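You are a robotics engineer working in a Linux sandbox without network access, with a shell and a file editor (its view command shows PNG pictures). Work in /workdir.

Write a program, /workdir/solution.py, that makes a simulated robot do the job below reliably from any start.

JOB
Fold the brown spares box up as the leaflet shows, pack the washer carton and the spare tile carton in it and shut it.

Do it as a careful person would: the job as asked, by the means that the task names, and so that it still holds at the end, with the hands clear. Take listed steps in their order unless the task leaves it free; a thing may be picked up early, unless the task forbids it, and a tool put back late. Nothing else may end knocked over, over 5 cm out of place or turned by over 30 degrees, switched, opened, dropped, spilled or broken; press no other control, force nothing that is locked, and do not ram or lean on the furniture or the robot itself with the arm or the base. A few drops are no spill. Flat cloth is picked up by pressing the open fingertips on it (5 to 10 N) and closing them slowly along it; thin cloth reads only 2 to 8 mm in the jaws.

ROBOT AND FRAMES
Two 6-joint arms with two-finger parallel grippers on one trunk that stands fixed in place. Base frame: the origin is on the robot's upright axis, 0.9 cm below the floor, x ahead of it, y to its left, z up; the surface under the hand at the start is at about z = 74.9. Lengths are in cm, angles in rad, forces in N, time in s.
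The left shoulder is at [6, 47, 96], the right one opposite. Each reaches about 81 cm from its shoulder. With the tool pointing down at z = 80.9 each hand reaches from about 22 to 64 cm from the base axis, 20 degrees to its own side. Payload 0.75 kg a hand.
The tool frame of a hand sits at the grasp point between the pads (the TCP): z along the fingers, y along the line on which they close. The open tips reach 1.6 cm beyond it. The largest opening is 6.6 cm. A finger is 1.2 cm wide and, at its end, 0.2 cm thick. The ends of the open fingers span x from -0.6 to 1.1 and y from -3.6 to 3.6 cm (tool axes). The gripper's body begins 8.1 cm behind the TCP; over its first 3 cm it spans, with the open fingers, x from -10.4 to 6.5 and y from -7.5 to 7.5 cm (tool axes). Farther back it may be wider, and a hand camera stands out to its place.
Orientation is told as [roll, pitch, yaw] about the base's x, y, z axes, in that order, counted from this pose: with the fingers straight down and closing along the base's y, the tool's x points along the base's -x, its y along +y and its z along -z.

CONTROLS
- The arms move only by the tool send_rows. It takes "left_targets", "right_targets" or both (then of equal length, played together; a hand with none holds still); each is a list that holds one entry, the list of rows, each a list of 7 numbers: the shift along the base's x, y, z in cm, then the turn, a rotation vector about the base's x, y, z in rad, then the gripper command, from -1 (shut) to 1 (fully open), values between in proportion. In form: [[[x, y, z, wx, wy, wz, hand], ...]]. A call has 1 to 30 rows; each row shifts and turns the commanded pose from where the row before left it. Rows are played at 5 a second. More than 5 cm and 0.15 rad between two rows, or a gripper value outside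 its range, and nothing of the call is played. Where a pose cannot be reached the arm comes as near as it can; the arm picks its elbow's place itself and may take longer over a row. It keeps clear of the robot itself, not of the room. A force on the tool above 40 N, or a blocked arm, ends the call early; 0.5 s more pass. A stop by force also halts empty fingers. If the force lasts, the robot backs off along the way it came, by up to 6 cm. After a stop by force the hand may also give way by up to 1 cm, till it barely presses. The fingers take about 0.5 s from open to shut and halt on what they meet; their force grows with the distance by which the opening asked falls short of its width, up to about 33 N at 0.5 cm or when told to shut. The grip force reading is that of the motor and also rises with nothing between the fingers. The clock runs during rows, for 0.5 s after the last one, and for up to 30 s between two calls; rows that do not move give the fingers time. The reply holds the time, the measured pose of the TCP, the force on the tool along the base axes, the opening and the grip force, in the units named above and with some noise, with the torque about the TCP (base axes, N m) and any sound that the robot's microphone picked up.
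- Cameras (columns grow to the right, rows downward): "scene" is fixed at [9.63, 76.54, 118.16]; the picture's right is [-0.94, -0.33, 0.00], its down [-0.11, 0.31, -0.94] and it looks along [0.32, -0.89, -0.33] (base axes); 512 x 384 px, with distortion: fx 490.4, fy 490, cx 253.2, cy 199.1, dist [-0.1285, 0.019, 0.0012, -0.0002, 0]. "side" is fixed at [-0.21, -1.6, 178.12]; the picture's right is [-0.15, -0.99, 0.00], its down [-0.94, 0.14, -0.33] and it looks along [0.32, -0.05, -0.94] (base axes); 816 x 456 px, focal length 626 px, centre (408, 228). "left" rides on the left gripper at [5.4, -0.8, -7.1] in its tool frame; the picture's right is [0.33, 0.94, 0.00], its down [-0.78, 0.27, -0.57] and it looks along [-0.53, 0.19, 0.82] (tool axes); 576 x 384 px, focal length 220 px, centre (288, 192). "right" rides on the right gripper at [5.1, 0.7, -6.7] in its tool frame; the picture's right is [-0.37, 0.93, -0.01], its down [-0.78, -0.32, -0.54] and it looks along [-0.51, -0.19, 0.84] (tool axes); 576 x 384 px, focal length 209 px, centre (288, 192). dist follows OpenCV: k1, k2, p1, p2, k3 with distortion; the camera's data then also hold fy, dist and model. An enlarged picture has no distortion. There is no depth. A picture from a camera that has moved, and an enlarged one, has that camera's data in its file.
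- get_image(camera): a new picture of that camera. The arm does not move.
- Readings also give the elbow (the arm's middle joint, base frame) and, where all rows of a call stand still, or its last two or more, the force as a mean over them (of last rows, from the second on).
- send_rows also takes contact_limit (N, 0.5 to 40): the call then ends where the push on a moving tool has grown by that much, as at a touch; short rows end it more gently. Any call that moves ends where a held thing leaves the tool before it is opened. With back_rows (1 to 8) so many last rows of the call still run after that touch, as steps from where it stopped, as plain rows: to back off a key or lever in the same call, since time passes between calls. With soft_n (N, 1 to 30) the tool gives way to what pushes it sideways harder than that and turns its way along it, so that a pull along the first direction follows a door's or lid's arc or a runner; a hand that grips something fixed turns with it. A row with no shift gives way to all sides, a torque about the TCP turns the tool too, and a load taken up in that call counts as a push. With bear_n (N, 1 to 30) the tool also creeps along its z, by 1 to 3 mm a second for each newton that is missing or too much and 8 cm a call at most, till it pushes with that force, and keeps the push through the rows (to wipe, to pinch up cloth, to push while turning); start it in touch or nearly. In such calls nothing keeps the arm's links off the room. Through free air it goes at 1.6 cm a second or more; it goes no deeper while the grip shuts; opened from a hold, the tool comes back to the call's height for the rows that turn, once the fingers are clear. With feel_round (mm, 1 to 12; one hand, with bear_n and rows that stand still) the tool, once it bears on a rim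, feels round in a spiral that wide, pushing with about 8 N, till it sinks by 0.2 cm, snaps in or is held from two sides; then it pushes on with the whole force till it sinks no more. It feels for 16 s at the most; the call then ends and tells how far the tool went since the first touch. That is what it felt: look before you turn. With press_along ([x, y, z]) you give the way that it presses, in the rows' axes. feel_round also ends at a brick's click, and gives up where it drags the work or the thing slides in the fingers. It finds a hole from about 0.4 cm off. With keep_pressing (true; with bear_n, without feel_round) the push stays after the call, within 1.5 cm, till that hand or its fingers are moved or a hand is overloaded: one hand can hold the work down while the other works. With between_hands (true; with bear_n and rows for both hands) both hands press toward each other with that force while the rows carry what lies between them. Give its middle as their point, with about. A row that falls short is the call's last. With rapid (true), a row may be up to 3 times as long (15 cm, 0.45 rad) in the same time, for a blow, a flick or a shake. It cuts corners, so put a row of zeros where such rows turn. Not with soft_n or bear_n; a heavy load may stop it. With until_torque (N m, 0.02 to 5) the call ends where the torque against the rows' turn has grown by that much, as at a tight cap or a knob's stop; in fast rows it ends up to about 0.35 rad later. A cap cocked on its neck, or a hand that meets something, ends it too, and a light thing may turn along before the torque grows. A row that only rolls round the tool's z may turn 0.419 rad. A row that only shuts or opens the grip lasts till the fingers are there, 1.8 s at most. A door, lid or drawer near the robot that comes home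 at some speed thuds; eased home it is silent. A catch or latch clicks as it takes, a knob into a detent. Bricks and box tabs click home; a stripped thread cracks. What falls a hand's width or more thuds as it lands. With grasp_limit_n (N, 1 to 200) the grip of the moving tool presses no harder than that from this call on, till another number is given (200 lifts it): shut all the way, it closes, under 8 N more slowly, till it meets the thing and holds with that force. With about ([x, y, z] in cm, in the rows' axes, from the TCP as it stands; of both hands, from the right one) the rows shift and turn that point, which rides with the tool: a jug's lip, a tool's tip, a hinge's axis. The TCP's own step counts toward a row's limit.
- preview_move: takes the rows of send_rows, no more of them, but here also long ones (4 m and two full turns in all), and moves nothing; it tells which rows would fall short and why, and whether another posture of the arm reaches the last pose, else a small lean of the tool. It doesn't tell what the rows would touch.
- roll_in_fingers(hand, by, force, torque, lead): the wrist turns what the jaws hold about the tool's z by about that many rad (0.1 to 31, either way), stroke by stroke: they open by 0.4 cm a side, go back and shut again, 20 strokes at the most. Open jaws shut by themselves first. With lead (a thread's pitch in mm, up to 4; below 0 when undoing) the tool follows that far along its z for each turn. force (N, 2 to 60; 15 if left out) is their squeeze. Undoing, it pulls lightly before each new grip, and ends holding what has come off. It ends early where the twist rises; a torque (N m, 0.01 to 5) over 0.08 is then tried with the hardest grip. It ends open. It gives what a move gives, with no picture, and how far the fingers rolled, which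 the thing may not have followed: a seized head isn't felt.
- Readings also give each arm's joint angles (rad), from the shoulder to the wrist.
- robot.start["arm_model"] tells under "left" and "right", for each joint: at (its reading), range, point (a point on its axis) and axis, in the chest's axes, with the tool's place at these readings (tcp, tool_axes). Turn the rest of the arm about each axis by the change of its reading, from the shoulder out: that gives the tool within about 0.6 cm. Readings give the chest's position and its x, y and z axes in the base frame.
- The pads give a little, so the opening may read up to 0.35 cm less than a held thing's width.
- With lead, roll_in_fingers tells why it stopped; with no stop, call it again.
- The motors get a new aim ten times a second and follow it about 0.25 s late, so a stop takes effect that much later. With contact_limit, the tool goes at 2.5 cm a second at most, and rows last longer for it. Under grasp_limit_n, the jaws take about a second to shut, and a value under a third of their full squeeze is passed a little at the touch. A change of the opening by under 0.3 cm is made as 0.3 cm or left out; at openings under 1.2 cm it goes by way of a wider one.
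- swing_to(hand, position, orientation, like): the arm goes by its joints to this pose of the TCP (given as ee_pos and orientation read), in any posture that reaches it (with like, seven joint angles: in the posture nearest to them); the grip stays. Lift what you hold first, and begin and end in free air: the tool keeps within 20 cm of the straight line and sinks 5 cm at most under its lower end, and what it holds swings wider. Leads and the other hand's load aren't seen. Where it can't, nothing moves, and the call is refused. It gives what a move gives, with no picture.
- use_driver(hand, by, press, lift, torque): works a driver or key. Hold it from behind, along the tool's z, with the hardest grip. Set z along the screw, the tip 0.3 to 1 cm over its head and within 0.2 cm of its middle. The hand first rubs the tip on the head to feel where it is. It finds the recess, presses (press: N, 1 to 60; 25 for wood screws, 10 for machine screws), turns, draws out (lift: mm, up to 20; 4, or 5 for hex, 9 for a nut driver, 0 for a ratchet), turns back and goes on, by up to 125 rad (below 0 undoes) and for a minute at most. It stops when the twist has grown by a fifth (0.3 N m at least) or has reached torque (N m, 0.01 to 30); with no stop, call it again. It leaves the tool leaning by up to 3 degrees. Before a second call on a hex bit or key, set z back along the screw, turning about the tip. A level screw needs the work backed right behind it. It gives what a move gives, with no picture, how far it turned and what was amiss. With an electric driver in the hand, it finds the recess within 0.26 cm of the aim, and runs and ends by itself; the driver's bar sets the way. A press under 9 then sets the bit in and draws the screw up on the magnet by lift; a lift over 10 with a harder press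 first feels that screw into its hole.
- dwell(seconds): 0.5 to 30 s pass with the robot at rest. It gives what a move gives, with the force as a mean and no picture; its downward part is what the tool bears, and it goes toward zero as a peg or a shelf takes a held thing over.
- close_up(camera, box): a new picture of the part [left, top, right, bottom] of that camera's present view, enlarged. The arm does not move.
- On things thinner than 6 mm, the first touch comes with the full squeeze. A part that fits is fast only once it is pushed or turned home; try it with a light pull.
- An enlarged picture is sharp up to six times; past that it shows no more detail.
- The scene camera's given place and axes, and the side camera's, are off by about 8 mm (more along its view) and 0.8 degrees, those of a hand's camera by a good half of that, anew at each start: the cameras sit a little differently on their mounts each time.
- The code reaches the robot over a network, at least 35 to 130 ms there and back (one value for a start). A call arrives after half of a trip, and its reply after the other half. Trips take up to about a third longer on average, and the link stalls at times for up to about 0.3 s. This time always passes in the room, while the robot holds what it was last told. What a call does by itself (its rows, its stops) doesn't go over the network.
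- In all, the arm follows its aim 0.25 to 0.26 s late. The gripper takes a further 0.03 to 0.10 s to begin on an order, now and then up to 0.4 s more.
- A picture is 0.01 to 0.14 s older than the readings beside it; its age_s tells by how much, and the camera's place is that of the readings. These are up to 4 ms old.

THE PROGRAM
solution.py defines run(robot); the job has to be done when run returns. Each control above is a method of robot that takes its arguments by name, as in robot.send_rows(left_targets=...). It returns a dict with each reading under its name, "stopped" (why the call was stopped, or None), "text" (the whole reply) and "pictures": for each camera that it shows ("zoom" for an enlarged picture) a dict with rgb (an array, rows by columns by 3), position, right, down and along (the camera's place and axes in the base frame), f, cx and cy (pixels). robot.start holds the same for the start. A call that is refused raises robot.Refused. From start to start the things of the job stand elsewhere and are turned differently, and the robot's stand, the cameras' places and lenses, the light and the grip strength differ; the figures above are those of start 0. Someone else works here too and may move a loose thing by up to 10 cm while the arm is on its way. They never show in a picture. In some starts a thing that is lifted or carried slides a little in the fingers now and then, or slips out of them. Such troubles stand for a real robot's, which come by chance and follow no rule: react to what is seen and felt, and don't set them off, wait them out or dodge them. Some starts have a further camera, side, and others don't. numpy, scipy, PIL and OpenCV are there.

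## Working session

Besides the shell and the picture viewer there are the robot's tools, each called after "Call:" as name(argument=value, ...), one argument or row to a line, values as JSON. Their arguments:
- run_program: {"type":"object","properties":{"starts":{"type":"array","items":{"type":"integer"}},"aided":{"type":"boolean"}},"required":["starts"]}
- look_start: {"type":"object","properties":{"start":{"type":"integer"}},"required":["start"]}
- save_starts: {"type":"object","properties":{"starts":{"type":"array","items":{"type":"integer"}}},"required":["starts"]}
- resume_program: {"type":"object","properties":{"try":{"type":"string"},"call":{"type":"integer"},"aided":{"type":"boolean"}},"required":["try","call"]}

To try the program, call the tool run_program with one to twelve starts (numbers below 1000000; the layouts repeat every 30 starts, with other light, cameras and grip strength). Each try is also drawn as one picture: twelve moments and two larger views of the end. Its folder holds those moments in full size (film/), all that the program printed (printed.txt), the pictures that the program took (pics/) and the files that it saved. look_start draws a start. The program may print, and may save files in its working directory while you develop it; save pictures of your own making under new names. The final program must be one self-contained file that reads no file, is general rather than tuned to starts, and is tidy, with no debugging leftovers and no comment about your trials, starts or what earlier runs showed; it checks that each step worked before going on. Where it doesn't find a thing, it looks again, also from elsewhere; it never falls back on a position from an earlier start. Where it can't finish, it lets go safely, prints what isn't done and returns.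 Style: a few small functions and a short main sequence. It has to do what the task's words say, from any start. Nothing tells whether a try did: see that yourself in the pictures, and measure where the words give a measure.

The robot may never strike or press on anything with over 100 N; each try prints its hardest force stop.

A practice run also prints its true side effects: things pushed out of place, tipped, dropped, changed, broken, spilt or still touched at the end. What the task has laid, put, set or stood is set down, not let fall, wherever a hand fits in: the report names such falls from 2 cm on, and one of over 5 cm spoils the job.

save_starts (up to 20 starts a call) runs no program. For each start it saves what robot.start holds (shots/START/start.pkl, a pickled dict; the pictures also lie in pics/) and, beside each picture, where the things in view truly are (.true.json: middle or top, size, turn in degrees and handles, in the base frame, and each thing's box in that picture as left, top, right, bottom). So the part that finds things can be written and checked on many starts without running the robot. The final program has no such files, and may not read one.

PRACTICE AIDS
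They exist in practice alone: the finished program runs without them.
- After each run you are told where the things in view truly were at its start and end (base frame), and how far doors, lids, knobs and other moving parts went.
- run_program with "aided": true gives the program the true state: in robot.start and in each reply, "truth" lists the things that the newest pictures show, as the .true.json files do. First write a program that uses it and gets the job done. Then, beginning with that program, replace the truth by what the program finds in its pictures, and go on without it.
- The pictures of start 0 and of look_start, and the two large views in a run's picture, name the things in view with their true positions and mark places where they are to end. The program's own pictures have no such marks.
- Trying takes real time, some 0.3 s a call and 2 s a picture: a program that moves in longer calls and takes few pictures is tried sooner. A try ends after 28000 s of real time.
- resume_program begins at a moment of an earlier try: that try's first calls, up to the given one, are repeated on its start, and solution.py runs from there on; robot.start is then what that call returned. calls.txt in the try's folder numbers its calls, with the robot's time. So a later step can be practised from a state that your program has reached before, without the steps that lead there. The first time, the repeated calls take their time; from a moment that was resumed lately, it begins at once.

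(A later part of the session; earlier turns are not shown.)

```bash
cd /workdir && ls src dev | head -120 && wc -l src/*.py && cat src/a_base.py src/b_box.py
```

```text
dev:
b.sh
cal.pkl
calib.pkl
e1.py
e10.py
e11.py
e12.py
e13.py
e14.py
e15.py
e16.py
e17.py
e18.py
e19.py
e19_tuck_ok.py
e2.py
e3.py
e4.py
e5.py
e6.py
e7.py
e8.py
e9.py
f1.py
flatfit.py
g1.py
geo.py
kin.py
lay.py
lay2.py
layouts.pkl
lib0.py
lib1.py
m.py
mk.sh
off.py
off2.py
off3.py
plot.py
rig.py
s1.py
show.py
summ.py
t1.py
t10.py
t11.py
t2.py
t3.py
t4.py
t5.py
t6.py
t7.py
t8.py
t9.py
tail.py
truth.py
u1.py
u2.py
u3.py
u4.py
u5.py
u6.py
u7.py
u8.py

src:
a_base.py
b_box.py
c_see.py
d_cartons.py
e_sides.py
f_front.py
  298 src/a_base.py
   73 src/b_box.py
  316 src/c_see.py
   89 src/d_cartons.py
  160 src/e_sides.py
  116 src/f_front.py
 1052 total
"""Fold the spares box as its leaflet shows, pack the two cartons in it and shut it.

Lengths are in cm, forces in N, joint angles in rad and all other angles in degrees.
The box frame lies on the bench under the middle of the box's floor: X points to its
right side, Y to its lid and Z up. A fold angle is 0 when flat and 90 when shut.
"""
from collections import namedtuple
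from itertools import chain, cycle, product

import cv2
import numpy as np
from numpy.linalg import inv, norm
from scipy.linalg import block_diag
from scipy.spatial import ConvexHull
from scipy.spatial.transform import Rotation

X, Y, Z = np.eye(3)
ZERO = np.zeros(3)


class Failed(Exception):
    """A step did not come out as it should."""


# ---------------------------------------------------------------- geometry

def frame(axes=np.eye(3), origin=ZERO):
    pose = np.eye(4)
    pose[:3, :3], pose[:3, 3] = axes, origin
    return pose


def shift(x=0, y=0, z=0):
    return frame(origin=(x, y, z))


def twist(six):
    """The pose given by a shift and a rotation vector."""
    return frame(cv2.Rodrigues(np.array(six[3:], float))[0], six[:3])


def turn(axis, angle, about=ZERO):
    axes = cv2.Rodrigues(axis * np.radians(angle))[0]
    return frame(axes, about - axes @ about)


def apply(pose, points):
    return np.asarray(points, float) @ pose[:3, :3].T + pose[:3, 3]


def difference(a, b):
    """The shift and the rotation vector that lead from pose b to pose a."""
    return np.r_[a[:3, 3] - b[:3, 3], Rotation.from_matrix(a[:3, :3] @ b[:3, :3].T).as_rotvec()]


def unit(vector):
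    return vector / (norm(vector, axis=-1, keepdims=True) + 1e-12)


def polar(angle):
    return np.exp(1j * np.radians(angle))


def heading(vector):
    return np.degrees(np.arctan2(vector[1], vector[0]))


def wrap(angle):
    return (angle + 180) % 360 - 180


# ---------------------------------------------------------------- arms

OPEN = 6.6
JOINTS = [0, 1, 3, 4, 5, 6]
FRICTION = np.array([4.5, 11, 8, 2, 1.5, 5]) * 1e-3    # rad by which a moving joint trails
STIFFNESS = np.array([67, 290, 190, 65, 110, 15])      # N m / rad against a push on the tool
BEARING = np.array([69, 424, 363, 125, 59, 17])        # N m / rad against the arm's own weight
HAND_HULL = [(0, 0, 2), (-11, 0, -10), (7, 0, -8), (0, 8, -8), (0, -8, -8), (0, 0, -23)]

Way = namedtuple("Way", "pose force gap", defaults=(ZERO, None))


def tip(y=0):
    """A point on the line through the fingertips, in tool axes."""
    return np.array([0.25, y, 1.6])


def lean(angle, toward):
    """The fingers' direction when the wrist leans by angle toward a heading."""
    return (turn(Z, toward) @ turn(Y, angle))[:3, :3] @ -Z


def tool(at, along, jaws, y=0):
    """The tool pose that puts tip(y) at a point, with given finger and closing directions."""
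    side = unit(np.cross(jaws, along))
    axes = np.c_[side, np.cross(unit(along), side), unit(along)]
    return frame(axes, at - axes @ tip(y))


def blend(a, b, share):
    axes = cv2.Rodrigues(share * difference(b, a)[3:])[0] @ a[:3, :3]
    return frame(axes, (1 - share) * apply(a, tip()) + share * apply(b, tip()) - axes @ tip())


def camera_pose(picture):
    axes = np.array([picture["right"], picture["down"], picture["along"]]).T
    return frame(Rotation.from_matrix(axes).as_matrix(), picture["position"])


class Arm:
    """One soft arm: its kinematics, its calibration and what it was last told."""

    def __init__(self, name, start):
        model, chest = start["arm_model"][name], np.array(start["chest position"])
        self.name = name
        self.at, self.range, points, axes = (np.array(model[key])[JOINTS] for key in ("at", "range", "point", "axis"))
        self.points, self.axes = points + chest, unit(axes)
        self.tool = frame(Rotation.from_matrix(np.transpose(model["tool_axes"])).as_matrix(), model["tcp"] + chest)
        self.base, self.offset = np.eye(4), np.zeros(6)
        self.take(start)
        self.mount = inv(self.read) @ camera_pose(start["pictures"][name])
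        self.gap, self.bench_colour = self.opening, None
        self.rest()

    def take(self, reply):
        """Note the readings of a reply."""
        axes = Rotation.from_euler("xyz", reply[self.name + "_orientation"]).as_matrix() @ np.diag([-1, 1, -1])
        self.read = frame(axes, reply[self.name + "_ee_pos"])
        self.joints = self.inverse(self.read, np.array(reply[self.name + "_joint angles"])[JOINTS], margin=-0.1)[0]
        self.opening, self.felt = reply[self.name + "_opening"], reply[self.name + "_ft_force"]

    def rest(self):
        """Start afresh from the readings, as the robot does after a stop."""
        self.q, self.aim, self.force = self.joints, self.read, ZERO
        self.lag = self.bend = np.zeros(6)

    def chain(self, q):
        """The tool pose, the Jacobian and a point on each joint's axis."""
        pose, points, axes = np.eye(4), np.zeros((6, 3)), np.zeros((6, 3))
        for i, angle in enumerate(np.degrees(q - self.at)):
            points[i], axes[i] = apply(pose, self.points[i]), pose[:3, :3] @ self.axes[i]
            pose = pose @ turn(self.axes[i], angle, self.points[i])
        pose = pose @ self.tool
        return pose, np.c_[np.cross(axes, pose[:3, 3] - points), axes].T, points

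    def inverse(self, pose, q, margin=0.03):
        """The joint angles near q for a pose, and whether they reach it."""
        weight = np.array([1, 1, 1, 20, 20, 20])
        for _ in range(40):
            got, jacobian, _ = self.chain(q)
            error, jacobian = difference(pose, got) * weight, jacobian * weight[:, None]
            if abs(error).max() < 0.002:
                break
            step = np.linalg.solve(jacobian.T @ jacobian + 0.3 * np.eye(6), jacobian.T @ error)
            q = np.clip(q + step / max(1, abs(step).max() / 0.4), *(self.range + [margin, -margin]).T)
        return q, abs(error).max() < 0.1

    def pose(self, q):
        """Where the tool truly is when the joints read q."""
        return self.base @ self.chain(q + self.offset)[0]

    def solve(self, pose, q):
        q, reached = self.inverse(inv(self.base) @ pose, q + self.offset)
        return q - self.offset, reached

    def posture(self, pose):
        """Joint angles for a true pose, with the elbow up and the wrist bent down, or None."""
        shoulder, elbow, wrist = self.points[[1, 2, 4]]
        if norm(apply(pose @ inv(self.tool), wrist) - shoulder) > norm(elbow - shoulder) + norm(wrist - elbow):
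            return None
        for forearm, roll in product((0, 1.5, -1.5), (0, 2, -2)):
            q, reached = self.solve(pose, np.array([0, 0.4, 1.8, forearm, 0.8, roll]))
            if reached and q[2] > 0.3 and q[4] > 0:
                return q
        return None

    def row(self, q, force, gap):
        """The row that brings the joints to q in spite of sag, friction and the force to be exerted."""
        pose, jacobian, points = self.chain(q)
        weight = sum(mass * np.cross(jacobian[3:].T, at - points)[:, 2] * (np.arange(6) < borne_by)
                     for at, borne_by, mass in ((points[2], 2, 0.82), (points[4], 3, 0.8), (pose[:3, 3], 6, 0.38)))
        bend = jacobian[:3].T @ force / 100 / STIFFNESS
        self.lag = np.clip(self.lag + 4 * (q - self.q) + bend - self.bend, -FRICTION, FRICTION)
        aim = shift(z=0.23) @ self.chain(q + 0.098 * weight / BEARING + self.lag + bend)[0]
        row = [*difference(aim, self.aim), np.clip(2 * gap / OPEN - 1, -1, 1)]
        self.q, self.aim, self.force, self.bend, self.gap = q, aim, force, bend, gap
        return [float(value) for value in row]


class Rig:
    """Both arms. Poses and forces are given in self.frame."""

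    def __init__(self, robot):
        self.robot = robot
        self.arms = self.left, self.right = Arm("left", robot.start), Arm("right", robot.start)
        self.frame = np.eye(4)
        self.heard = ""

    def call(self, control, **arguments):
        reply = getattr(self.robot, control)(**arguments)
        self.heard += reply.get("heard") or ""
        if "left_ee_pos" in reply:
            for arm in self.arms:
                arm.take(reply)
        return reply

    def wait(self, seconds):
        self.call("dwell", seconds=seconds)

    def now(self, arm):
        return inv(self.frame) @ arm.pose(arm.joints)

    def told(self, arm):
        return Way(inv(self.frame) @ arm.pose(arm.q), self.frame[:3, :3].T @ arm.force, arm.gap)

    def play(self, tracks, **options):
        """Play {arm: [(joints, force, gap), ...]}, one entry a row."""
        done, count = 0, len(next(iter(tracks.values())))
        while done < count:
            rows = {arm.name + "_targets": [[arm.row(*entry) for entry in track[done:done + 30]]]
                    for arm, track in tracks.items()}
            stop = self.call("send_rows", **rows, **options)["stopped"]
            if not stop:
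                done += 30
            elif "held thing" in stop:
                done += int(stop.split("row ")[1].split()[0]) - 1
                for arm in self.arms:
                    arm.aim = arm.read
            else:
                for arm in self.arms:
                    arm.rest()
                raise Failed(stop)

    def move(self, paths, step=1.5, pause=1, **options):
        """Move along {arm: ways or poses} in straight lines, the arms keeping pace with each other."""
        paths = {arm: path if isinstance(path, list) else [path] for arm, path in paths.items()}
        last = {arm: self.told(arm) for arm in paths}
        tracks = {arm: [(arm.q,)] for arm in paths}
        for leg in range(max(map(len, paths.values()))):
            legs, rows = {}, 1
            for arm, path in paths.items():
                a, b = last[arm], path[min(leg, len(path) - 1)]
                b = b if isinstance(b, Way) else Way(b)
                last[arm] = b = b._replace(gap=a.gap if b.gap is None else b.gap)
                legs[arm], change = (a, b), difference(b.pose, a.pose)
                rows = max(rows, 1 + int(max(norm(change[:3]) / step, norm(change[3:]) / 0.09, norm(b.force - a.force) / 5)))
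            for (arm, (a, b)), share in product(legs.items(), np.arange(1, rows + 1) / rows):
                q = arm.solve(self.frame @ blend(a.pose, b.pose, share), tracks[arm][-1][0])[0]
                force = self.frame[:3, :3] @ (a.force + share * (b.force - a.force))
                tracks[arm].append((q, force, a.gap + share * (b.gap - a.gap)))
        self.play({arm: track[1:] + track[-1:] * pause for arm, track in tracks.items()}, **options)

    def bear(self, arm, ways, force, step=1.5):
        """Go along ways while the fingers bear down with about that force, as it is felt."""
        for way in ways:
            down = np.clip(0.5 * (force - arm.felt[2]) - arm.force[2], 0, 1.5 * force)
            self.move({arm: way._replace(force=-down * Z)}, step, pause=0)

    def jaws(self, arm, gap, limit=200):
        self.move({arm: self.told(arm)._replace(gap=gap)}, pause=2 if limit == 200 else 5, grasp_limit_n=limit)

    def swing(self, arm, pose, gap=None):
        """Go through free air: the fingertips in a straight line, the wrist by its joints."""
        goal = arm.posture(self.frame @ pose)
        if goal is None:
            raise Failed(f"out of the {arm.name} hand's reach")
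        a, b = (apply(arm.chain(q)[0], tip()) for q in (arm.q, goal))
        rows = 2 + int(max(abs(goal - arm.q) @ [1.5, 1.5, 1.5, 1, 1, 1] / 0.12, norm(b - a) / 3))
        track = []
        for share in np.r_[np.arange(1, rows), rows - 0.3, rows, rows] / rows:
            q = arm.q + share * (goal - arm.q)
            for _ in range(4):
                got, jacobian, _ = arm.chain(q)
                slope, error = jacobian[:3, :3], a + share * (b - a) - apply(got, tip())
                q[:3] += np.linalg.solve(slope.T @ slope + 20 * np.eye(3), slope.T @ error)
            track.append((q, ZERO, arm.gap if gap is None else gap))
        self.play({arm: track}, **({} if gap is None else {"grasp_limit_n": 200}))
        error = difference(arm.read, arm.chain(goal)[0])
        if norm(error[:3]) > 0.4:
            error[3:] *= norm(error[3:]) > 0.025
            arm.aim = frame(twist(error)[:3, :3] @ arm.aim[:3, :3], arm.aim[:3, 3] + error[:3])
            self.catch_up(arm)

    def catch_up(self, arm):
        """Lead an arm that has fallen short on to the posture it was told."""
        goal, arm.q = arm.q, arm.joints
        rows = 2 + int(abs(goal - arm.q).sum() / 0.05)
        self.play({arm: [(q, ZERO, arm.gap) for q in np.linspace(arm.q, goal, rows)]})

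    def let_go(self, arm, gap, away=(0, 0, 6)):
        """Take the strain out of the arm, open the jaws and leave."""
        here = self.now(arm)
        self.move({arm: here})
        self.jaws(arm, gap)
        self.move({arm: shift(*away) @ here})



# ---------------------------------------------------------------- the blank

CARD = 0.3


def mirrored(outline):
    return [(-x, y) for x, y in outline[::-1]]


class Panel:
    """A slab of card. Its outline runs anticlockwise from one end of its crease to the other."""

    def __init__(self, parent, outline):
        self.parent = parent
        self.corners = np.c_[outline, np.full(len(outline), CARD / 2)]
        self.hinge, self.axis = self.corners[0], unit(self.corners[0] - self.corners[-1])
        hull = ConvexHull(np.r_[self.corners - CARD / 2 * Z, self.corners + CARD / 2 * Z])
        self.faces = np.unique(hull.equations.round(4), axis=0)
        self.edges = np.array([(point + up * CARD / 2, unit(b - a), np.cross(unit(b - a), Z) + up)
                               for a, b in zip(self.corners, np.roll(self.corners, -1, 0))
                               for point in np.linspace(a, b, int(norm(b - a) / 0.4))[1:-1] for up in (Z, -Z)])


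def cut_blank():
    middle = [("base", None, [(7.65, -6.65), (7.65, 6.65)]),
              ("front wall", "base", [(-7.65, -6.65), (-7.8, -7.2), (-7.8, -11.17)]),
              ("wall top", "front wall", [(-7.4, -11.17), (-7.4, -11.84)]),
              ("inner wall", "wall top", [(-7.4, -11.84), (-7.08, -16.12), (-5.95, -16.12), (-5.78, -16.42),
                                          (-2.62, -16.42), (-2.45, -16.12)]),
              ("back wall", "base", [(7.65, 6.65), (7.65, 11.15)]),
              ("lid", "back wall", [(7.27, 11.15), (7.27, 23.5)]),
              ("flap", "lid", [(6.71, 23.5), (5.57, 27.2)])]
    paired = [("{} side", "base", [(7.65, -6.35), (12.15, -6.35), (12.15, 6.35), (7.65, 6.35)]),
              ("{} front ear", "{} side", [(7.97, -6.35), (7.97, -12.15), (10.95, -12.15), (11.95, -10.13), (11.95, -6.35)]),
              ("{} back ear", "{} side", [(11.95, 6.35), (11.95, 9.6), (10.94, 11.6), (7.97, 11.6), (7.97, 6.35)]),
              ("{} wing", "lid", [(7.25, 11.85), (7.95, 11.97), (8.75, 12.48), (9.85, 13.87), (10.9, 15.98),
                                  (10.9, 21.45), (7.25, 22.85)])]
    panels = {name: Panel(parent, half + mirrored(half)) for name, parent, half in middle}
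    for name, parent, right in paired:
        for side, outline in (("right", right), ("left", mirrored(right))):
            panels[name.format(side)] = Panel(parent.format(side), outline)
    return panels


PANELS = cut_blank()


def folded(folds):
    """For each panel, the pose that takes it from the flat blank to its place."""
    poses = {None: np.eye(4)}
    for name, panel in PANELS.items():
        poses[name] = poses[panel.parent] @ turn(panel.axis, folds.get(name, 0), panel.hinge)
    del poses[None]
    return poses


def hangs_on(name, crease):
    return name == crease or name is not None and hangs_on(PANELS[name].parent, crease)


def cast(eye, rays, poses):
    """For each ray, a number for the first face that it meets (0 for none) and how far off that is."""
    faces, depth = np.zeros(len(rays), int), np.full(len(rays), np.inf)
    for name, pose in poses.items():
        planes = PANELS[name].faces @ inv(pose)
        slope = planes[:, :3] @ rays.T + 1e-12
        along = -(planes @ [*eye, 1])[:, None] / slope
        entry, leave = np.where(slope < 0, along, 0), np.where(slope > 0, along, np.inf)
        hit = entry.max(0) < np.minimum(leave.min(0), depth)
        faces[hit], depth[hit] = 1 + 16 * list(PANELS).index(name) + entry[:, hit].argmax(0), entry[:, hit].max(0)
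    return faces, depth
```

```bash
cd /workdir && cat src/c_see.py
```

```text
# ---------------------------------------------------------------- seeing

BENCH_HEIGHT = 74.2
WORKPLACE = shift(35.5, 1) @ turn(Z, 180)
TRUNK = 16
CELL = 0.3
MAP = np.dstack(np.meshgrid(np.arange(8, 82, CELL), np.arange(-62, 48, CELL), 0, indexing="ij"))
FINGER = np.array([(x, y, z) for xs, ys, z in (((-0.4, 0.9), (-0.1, 0.3), 1.75), ((-1, 3.2), (0, 3.2), -6.9))
                   for x in xs for y in ys])
CARTON = np.array([(3.65, 2.25, 0), (-3.65, 2.25, 0), (-3.65, -2.25, 0), (3.65, -2.25, 0)])
VIEW_NOISE = np.repeat([0.04, 0.002], 3)

# distance, tilt, its direction and the hand's roll
HIGH_STANCES = [(20, 0, 0, -120), (20, 0, 0, 0), (20, 0, 0, 120)]
CLOSE_STANCES = [(12, 0, 0, 110), (12, 0, 0, 0), (12, 0, 0, -110)]
LEANING_STANCES = [(12, 30, 70, 140), (14, 30, -80, 90), (9, 0, 0, 60), (16, 22, 0, 10), (12, 20, 180, -30),
                   (10, 32, 90, -70), (12, 30, -70, -140)]

Fit = namedtuple("Fit", "change doubt good bad strain")


def ramp(values, low, high):
    return np.clip((values - low) / (high - low), 0, 1)


class View:
    """A picture from a hand's camera, with layers that run from -1 (no) to 1 (yes) and are 0 on the fingers."""

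    def __init__(self, arm, picture):
        self.arm, self.joints = arm, arm.joints
        self.focus, self.centre = picture["f"], np.array([picture["cx"], picture["cy"]]) - 0.5
        self.rgb = cv2.GaussianBlur(picture["rgb"].astype(np.float32), (0, 0), 0.8)
        self.shown = np.ones(self.rgb.shape[:2], np.float32)
        for side in (1, -1):
            finger = apply(inv(arm.mount), (FINGER + arm.opening / 2 * Y) * [1, side, 1])
            cv2.fillConvexPoly(self.shown, cv2.convexHull(np.int32(self.pixels(finger))), 0)
        colour = np.log(self.rgb + 4)
        if arm.bench_colour is None:
            lit = colour[self.rgb[..., 1] * self.shown > 40]
            redness = lit[:, 0] - lit[:, 1]
            arm.bench_colour = np.median(lit[abs(redness - np.percentile(redness, 12)) < 0.08], axis=0)
        self.colour = colour - arm.bench_colour
        red, green, blue = cv2.split(self.colour)
        bench, card, lit = ramp(red - green, 0.16, 0.08), ramp(red - green, 0.2, 0.27), ramp(green, -1.4, -1.1)
        white = ramp(blue, 0.25, 0.4) * ramp(red - green, 0.03, 0.08) * ramp(blue - red, -0.36, -0.28)
        self.card = (card - bench) * (1 - white) * lit * self.shown
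        self.white = (1.2 * white - 0.2 - 0.8 * bench * (1 - white)) * self.shown
        self.green = (2 * ramp(green - 0.7 * red - 0.3 * blue, 0.06, 0.13) * bench * lit - 1) * self.shown

    def camera(self):
        return self.arm.pose(self.joints) @ self.arm.mount

    def pixels(self, points):
        return points[..., :2] / np.maximum(points[..., 2:], 0.1) * self.focus + self.centre

    def rays(self, pixels):
        return np.c_[(pixels - self.centre) / self.focus, np.ones(len(pixels))]


def sample(image, pixels):
    return cv2.remap(image, np.float32(pixels), None, cv2.INTER_LINEAR)


class Outline:
    """The points of the box's edges that a view should show against the bench."""

    def __init__(self, view, seen, folds):
        self.view, self.seen, self.poses = view, seen, folded(folds)
        names = np.concatenate([[name] * len(panel.edges) for name, panel in PANELS.items()])
        edges = np.concatenate([PANELS[name].edges @ pose[:3, :3].T + [pose[:3, 3], ZERO, ZERO]
                                for name, pose in self.poses.items()])
        eye = inv(seen)[:3, 3]
        for step in (0.002, 0.2):
            free = cast(eye, edges[:, 0] + step * edges[:, 2] - eye, self.poses)[0] == 0
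            names, edges = names[free], edges[free]
        self.names, self.points = names, edges[:, 0]
        self.at = view.pixels(apply(seen, self.points))
        across = unit(self.drift(edges[:, 1])) @ [[0, -1], [1, 0]]
        self.across = across * np.sign((self.drift(edges[:, 2]) * across).sum(1))[:, None]

    def drift(self, direction):
        """The pixels by which the points move for each cm in a direction."""
        return (self.view.pixels(apply(self.seen, self.points + 0.01 * direction)) - self.at) / 0.01

    def slopes(self):
        """How the points move outward with the box's pose and with each fold."""
        by_shift = np.transpose([(self.drift(axis) * self.across).sum(1) for axis in (X, Y, Z)])
        by_fold = []
        for crease, panel in PANELS.items():
            pose, moved = self.poses[crease], np.isin(self.names, [name for name in PANELS if hangs_on(name, crease)])
            swing = np.cross(pose[:3, :3] @ panel.axis, self.points - apply(pose, panel.hinge))
            by_fold.append(np.radians((swing * by_shift).sum(1)) * moved)
        return np.c_[by_shift, np.cross(self.points, by_shift)], np.transpose(by_fold)

    def profile(self, image, steps):
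        return sample(image, self.at[:, None] + self.across[:, None] * np.array(steps)[:, None])

    def error(self, reach):
        """How many pixels outside each point card gives way to bench, and whether it does."""
        steps = np.arange(-reach - 3, reach + 3.1, 0.5)
        card, fall = self.profile(self.view.card, steps), -np.diff(self.profile(self.view.rgb, steps) @ [1, -0.7, 0])
        windows = np.lib.stride_tricks.sliding_window_view(fall, 12, axis=1)
        strength = windows[..., 4:8].sum(2) * (card[:, :-12] > 0.5) * (card[:, 12:] < -0.5)
        best = strength.argmax(1)
        weight = np.maximum(windows[np.arange(len(best)), best], 0) ** 2 + 1e-9
        return steps[best] + 0.25 + 0.5 * weight @ np.arange(12) / weight.sum(1), strength.max(1) > 4

    def verdict(self):
        """How many points the picture bears out, and how many it belies."""
        inside, outside = self.profile(self.view.card, [-3, 3]).T
        return np.array([((inside > 0.5) & (outside < -0.5)).sum(), ((inside < -0.5) | (outside > 0.5)).sum()])


class Box:
    """What is believed about the box and the arms' calibration, with its covariance.

    The unknowns are small changes: to the box's pose, to each fold, and for each
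    arm to its base, its joint readings and its camera's mount.
    """

    def __init__(self, arms):
        self.pose, self.folds = shift(z=BENCH_HEIGHT), dict.fromkeys(PANELS, 0.0)
        first = 6 + len(PANELS)
        self.parts = {arm: slice(first + 18 * i, first + 18 * i + 18) for i, arm in enumerate(arms)}
        arm = np.repeat([0.3, 0.002, 0.01, 0.04, 0.4, 0.8, 0.01], [3, 3, 3, 3, 2, 1, 3])
        self.doubt = np.diag(np.r_[0, 0, 1, 0, 0, 0, np.zeros(len(PANELS)), arm, arm] ** 2)

    def unsure(self, index, spread):
        self.doubt[index], self.doubt[:, index] = 0, 0
        self.doubt[index, index] = np.square(spread)

    def expect(self, name, angle, spread):
        self.folds[name] = angle
        self.unsure(6 + list(PANELS).index(name), spread)

    def seen(self, view, change):
        """The box's pose in the axes of a view's camera."""
        arm = view.arm
        base, offset, mount = change[self.parts[arm]].reshape(3, 6)
        camera = arm.base @ twist(base) @ arm.chain(view.joints + arm.offset + offset)[0] @ arm.mount @ twist(mount)
        return inv(camera) @ self.pose @ twist(change[:6])

    def slopes(self, view, change):
        """How the box seems to move, in its own axes, with each unknown."""
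        back = inv(self.seen(view, change))
        return np.transpose([difference(back @ self.seen(view, change + step), np.eye(4)) * 1e4
                             for step in 1e-4 * np.eye(len(change))])

    def bent(self, change):
        return {name: angle + more for (name, angle), more in zip(self.folds.items(), change[6:])}

    def fit(self, views, reach):
        """Lay the outline on the views. Gives the change, the doubt that is left and the pictures' verdict."""
        count = len(self.doubt)
        prior = block_diag(self.doubt, *[np.diag(VIEW_NOISE ** 2)] * len(views))
        change = np.zeros(len(prior))
        slopes = [self.slopes(view, change[:count]) for view in views]
        for reach in np.geomspace(reach, 1.5, 9):
            rows, errors, verdict = [], [], 0
            for i, view in enumerate(views):
                own = slice(count + 6 * i, count + 6 * i + 6)
                outline = Outline(view, self.seen(view, change) @ twist(change[own]), self.bent(change))
                error, sure = outline.error(reach)
                by_pose, by_fold = outline.slopes()
                row = np.zeros((len(error), len(change)))
                row[:, :count], row[:, own], row[:, 6:6 + len(PANELS)] = by_pose @ slopes[i], by_pose, by_fold
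                weight = sure / np.hypot(1, 3 * error / reach) / (0.7 + reach / 4)
                rows.append(row * weight[:, None])
                errors.append((error + row @ change) * weight)
                verdict += outline.verdict()
            rows, errors = np.vstack(rows), np.concatenate(errors)
            doubt = np.linalg.solve(np.eye(len(prior)) + prior @ rows.T @ rows, prior)
            change = doubt @ rows.T @ errors
        strain = (rows @ change) @ (errors - rows @ change)
        return Fit(change[:count], doubt[:count, :count], *verdict, strain / len(views))

    def adopt(self, fit):
        self.pose, self.folds, self.doubt = self.pose @ twist(fit.change[:6]), self.bent(fit.change), fit.doubt
        for arm, part in self.parts.items():
            base, offset, mount = fit.change[part].reshape(3, 6)
            arm.base, arm.offset, arm.mount = arm.base @ twist(base), arm.offset + offset, arm.mount @ twist(mount)

    def shape(self):
        return [apply(pose, PANELS[name].corners) for name, pose in folded(self.folds).items()]

    def find(self, views):
        """Search the whole bench for the box."""
        matches = match(mosaic(views, "card", self.pose[2, 3]), self.shape(), 2.5)
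        tries = []
        for _ in range(2):
            self.pose = shift(z=self.pose[2, 3]) @ matches[0][1]
            self.unsure([0, 1, 5], [2, 2, 0.1])
            tries.append((self.pose, self.fit(views, 36)))
            matches = [(score, pose) for score, pose in matches if pose[:3, 0] @ self.pose[:3, 0] < 0]
        self.pose, fit = max(tries, key=lambda entry: entry[1].good - entry[1].bad)
        return fit


def mosaic(views, layer, height):
    """A map of the bench from above: the mean of a layer over the views that show each place."""
    total, count = 0, 1e-3
    for view in views:
        pixels = view.pixels(apply(inv(view.camera()), MAP + height * Z))
        total, count = total + sample(getattr(view, layer), pixels), count + sample(view.shown, pixels)
    return total / count


def cell(points):
    """The column and row of the map for points on the bench."""
    return (points[..., 1::-1] - MAP[0, 0, 1::-1]) / CELL


def footprint(shape, size):
    mask = np.zeros((2 * size + 1, 2 * size + 1), np.float32)
    for corners in shape:
        cv2.fillPoly(mask, [np.int32(np.round(corners[:, 1::-1] / CELL)) + size], 1)
    return mask


def match(evidence, shape, rim):
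    """(score, pose) for each turn of a shape, the best first, where the map shows it and not its rim."""
    matches, size = [], int((norm(np.vstack(shape), axis=1).max() + rim) / CELL) + 1
    disc = cv2.getStructuringElement(cv2.MORPH_ELLIPSE, (2 * int(rim / CELL) + 1,) * 2)
    evidence = cv2.GaussianBlur(evidence, (0, 0), 1.3)
    for yaw in range(0, 360, 4):
        inside = footprint([apply(turn(Z, yaw), corners) for corners in shape], size)
        around = cv2.dilate(inside, disc) - inside
        scores = cv2.filter2D(evidence, -1, inside - around, borderType=cv2.BORDER_CONSTANT) / (inside + around).sum()
        matches.append((scores.max(), shift(*MAP.reshape(-1, 3)[scores.argmax()]) @ turn(Z, yaw)))
    return sorted(matches, key=lambda entry: -entry[0])


def sound(fit):
    return fit.good > max(25, 2 * fit.bad) and fit.strain < 40


class Worker(Rig):
    """The arms together with what their cameras have seen."""

    def __init__(self, robot):
        super().__init__(robot)
        self.box = Box(self.arms)
        self.surveys = {arm: [] for arm in self.arms}

    def bench(self):
        return shift(z=self.box.pose[2, 3])

    def reaches(self, arm, pose):
        pose = self.frame @ pose
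        return apply(pose, HAND_HULL[:-1])[:, 0].min() > TRUNK and arm.posture(pose) is not None

    def other(self, arm):
        return self.left if arm is self.right else self.right

    def either_way(self, arm, poses):
        """No turn or a half turn of the hand, whichever reaches the poses with the straighter wrist, or None."""
        flips = [flip for flip in (np.eye(4), turn(Z, 180, tip())) if all(self.reaches(arm, pose @ flip) for pose in poses)]
        return min(flips, key=lambda flip: abs(arm.posture(self.frame @ poses[0] @ flip)[5]), default=None)

    def retire(self, *arms):
        for arm in arms:
            rest = tool([30, 38 if arm is self.left else -38, 24], -Z, Y)
            if norm(difference(self.bench() @ rest, arm.pose(arm.q))) > 3:
                self.swing(arm, inv(self.frame) @ self.bench() @ rest, OPEN)

    def view(self, arm):
        return View(arm, self.call("get_image", camera=arm.name)["pictures"][arm.name])

    def views(self, arm, spot, stances):
        """Pictures of a spot on the bench, each from as near to its stance as the hand can safely get."""
        for distance, tilt, toward, roll in stances:
            self.retire(self.other(arm))
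            self.frame = self.bench()
            for x, y in sorted(product(range(24, 48, 2), range(-34, 35, 2)), key=lambda place: norm(np.subtract(place, spot[:2]))):
                pose = shift(x, y) @ turn(Z, heading(arm.points[0] - [x, y, 0]) + toward) @ turn(Y, tilt) \
                    @ turn(Z, roll - toward) @ shift(x=2.5, z=distance) @ turn(X, 180)
                ahead, _, up = apply(pose, HAND_HULL).T
                if all(ahead < 46 + 0.6 * up) and all((ahead > TRUNK + 3) | (up > 26)) and self.reaches(arm, pose):
                    self.swing(arm, pose, OPEN)
                    yield self.view(arm)
                    break

    def survey(self, arm):
        self.surveys[arm] = list(self.views(arm, (37, 8 if arm is self.left else -20), HIGH_STANCES))
        return self.surveys[arm]

    def find_box(self):
        for arm in (self.right, self.left, self.right):
            fit = self.box.find(self.survey(arm))
            if sound(fit):
                return self.box.adopt(fit)
        raise Failed("the box is not to be seen")

    def calibrate(self, arm):
        """Look at the blank from many sides, to learn where the hand truly is."""
        for view in chain(self.surveys[arm], self.views(arm, self.box.pose[:3, 3], LEANING_STANCES)):
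            fit = self.box.fit([view], 30)
            if sound(fit):
                self.box.adopt(fit)
            elif fit.good + fit.bad > 80:
                self.find_box()

    def look(self, arm, at=ZERO):
        """See afresh where the box is and how it is folded."""
        for _ in range(3):
            views = list(self.views(arm, apply(self.box.pose, at), CLOSE_STANCES))
            self.box.unsure([0, 1, 5], [1.5, 1.5, 0.1])
            fit = self.box.fit(views, 24)
            if sound(fit):
                self.box.adopt(fit)
                self.frame = self.box.pose
                return views
            self.find_box()
        raise Failed("the box does not look as it should")
```

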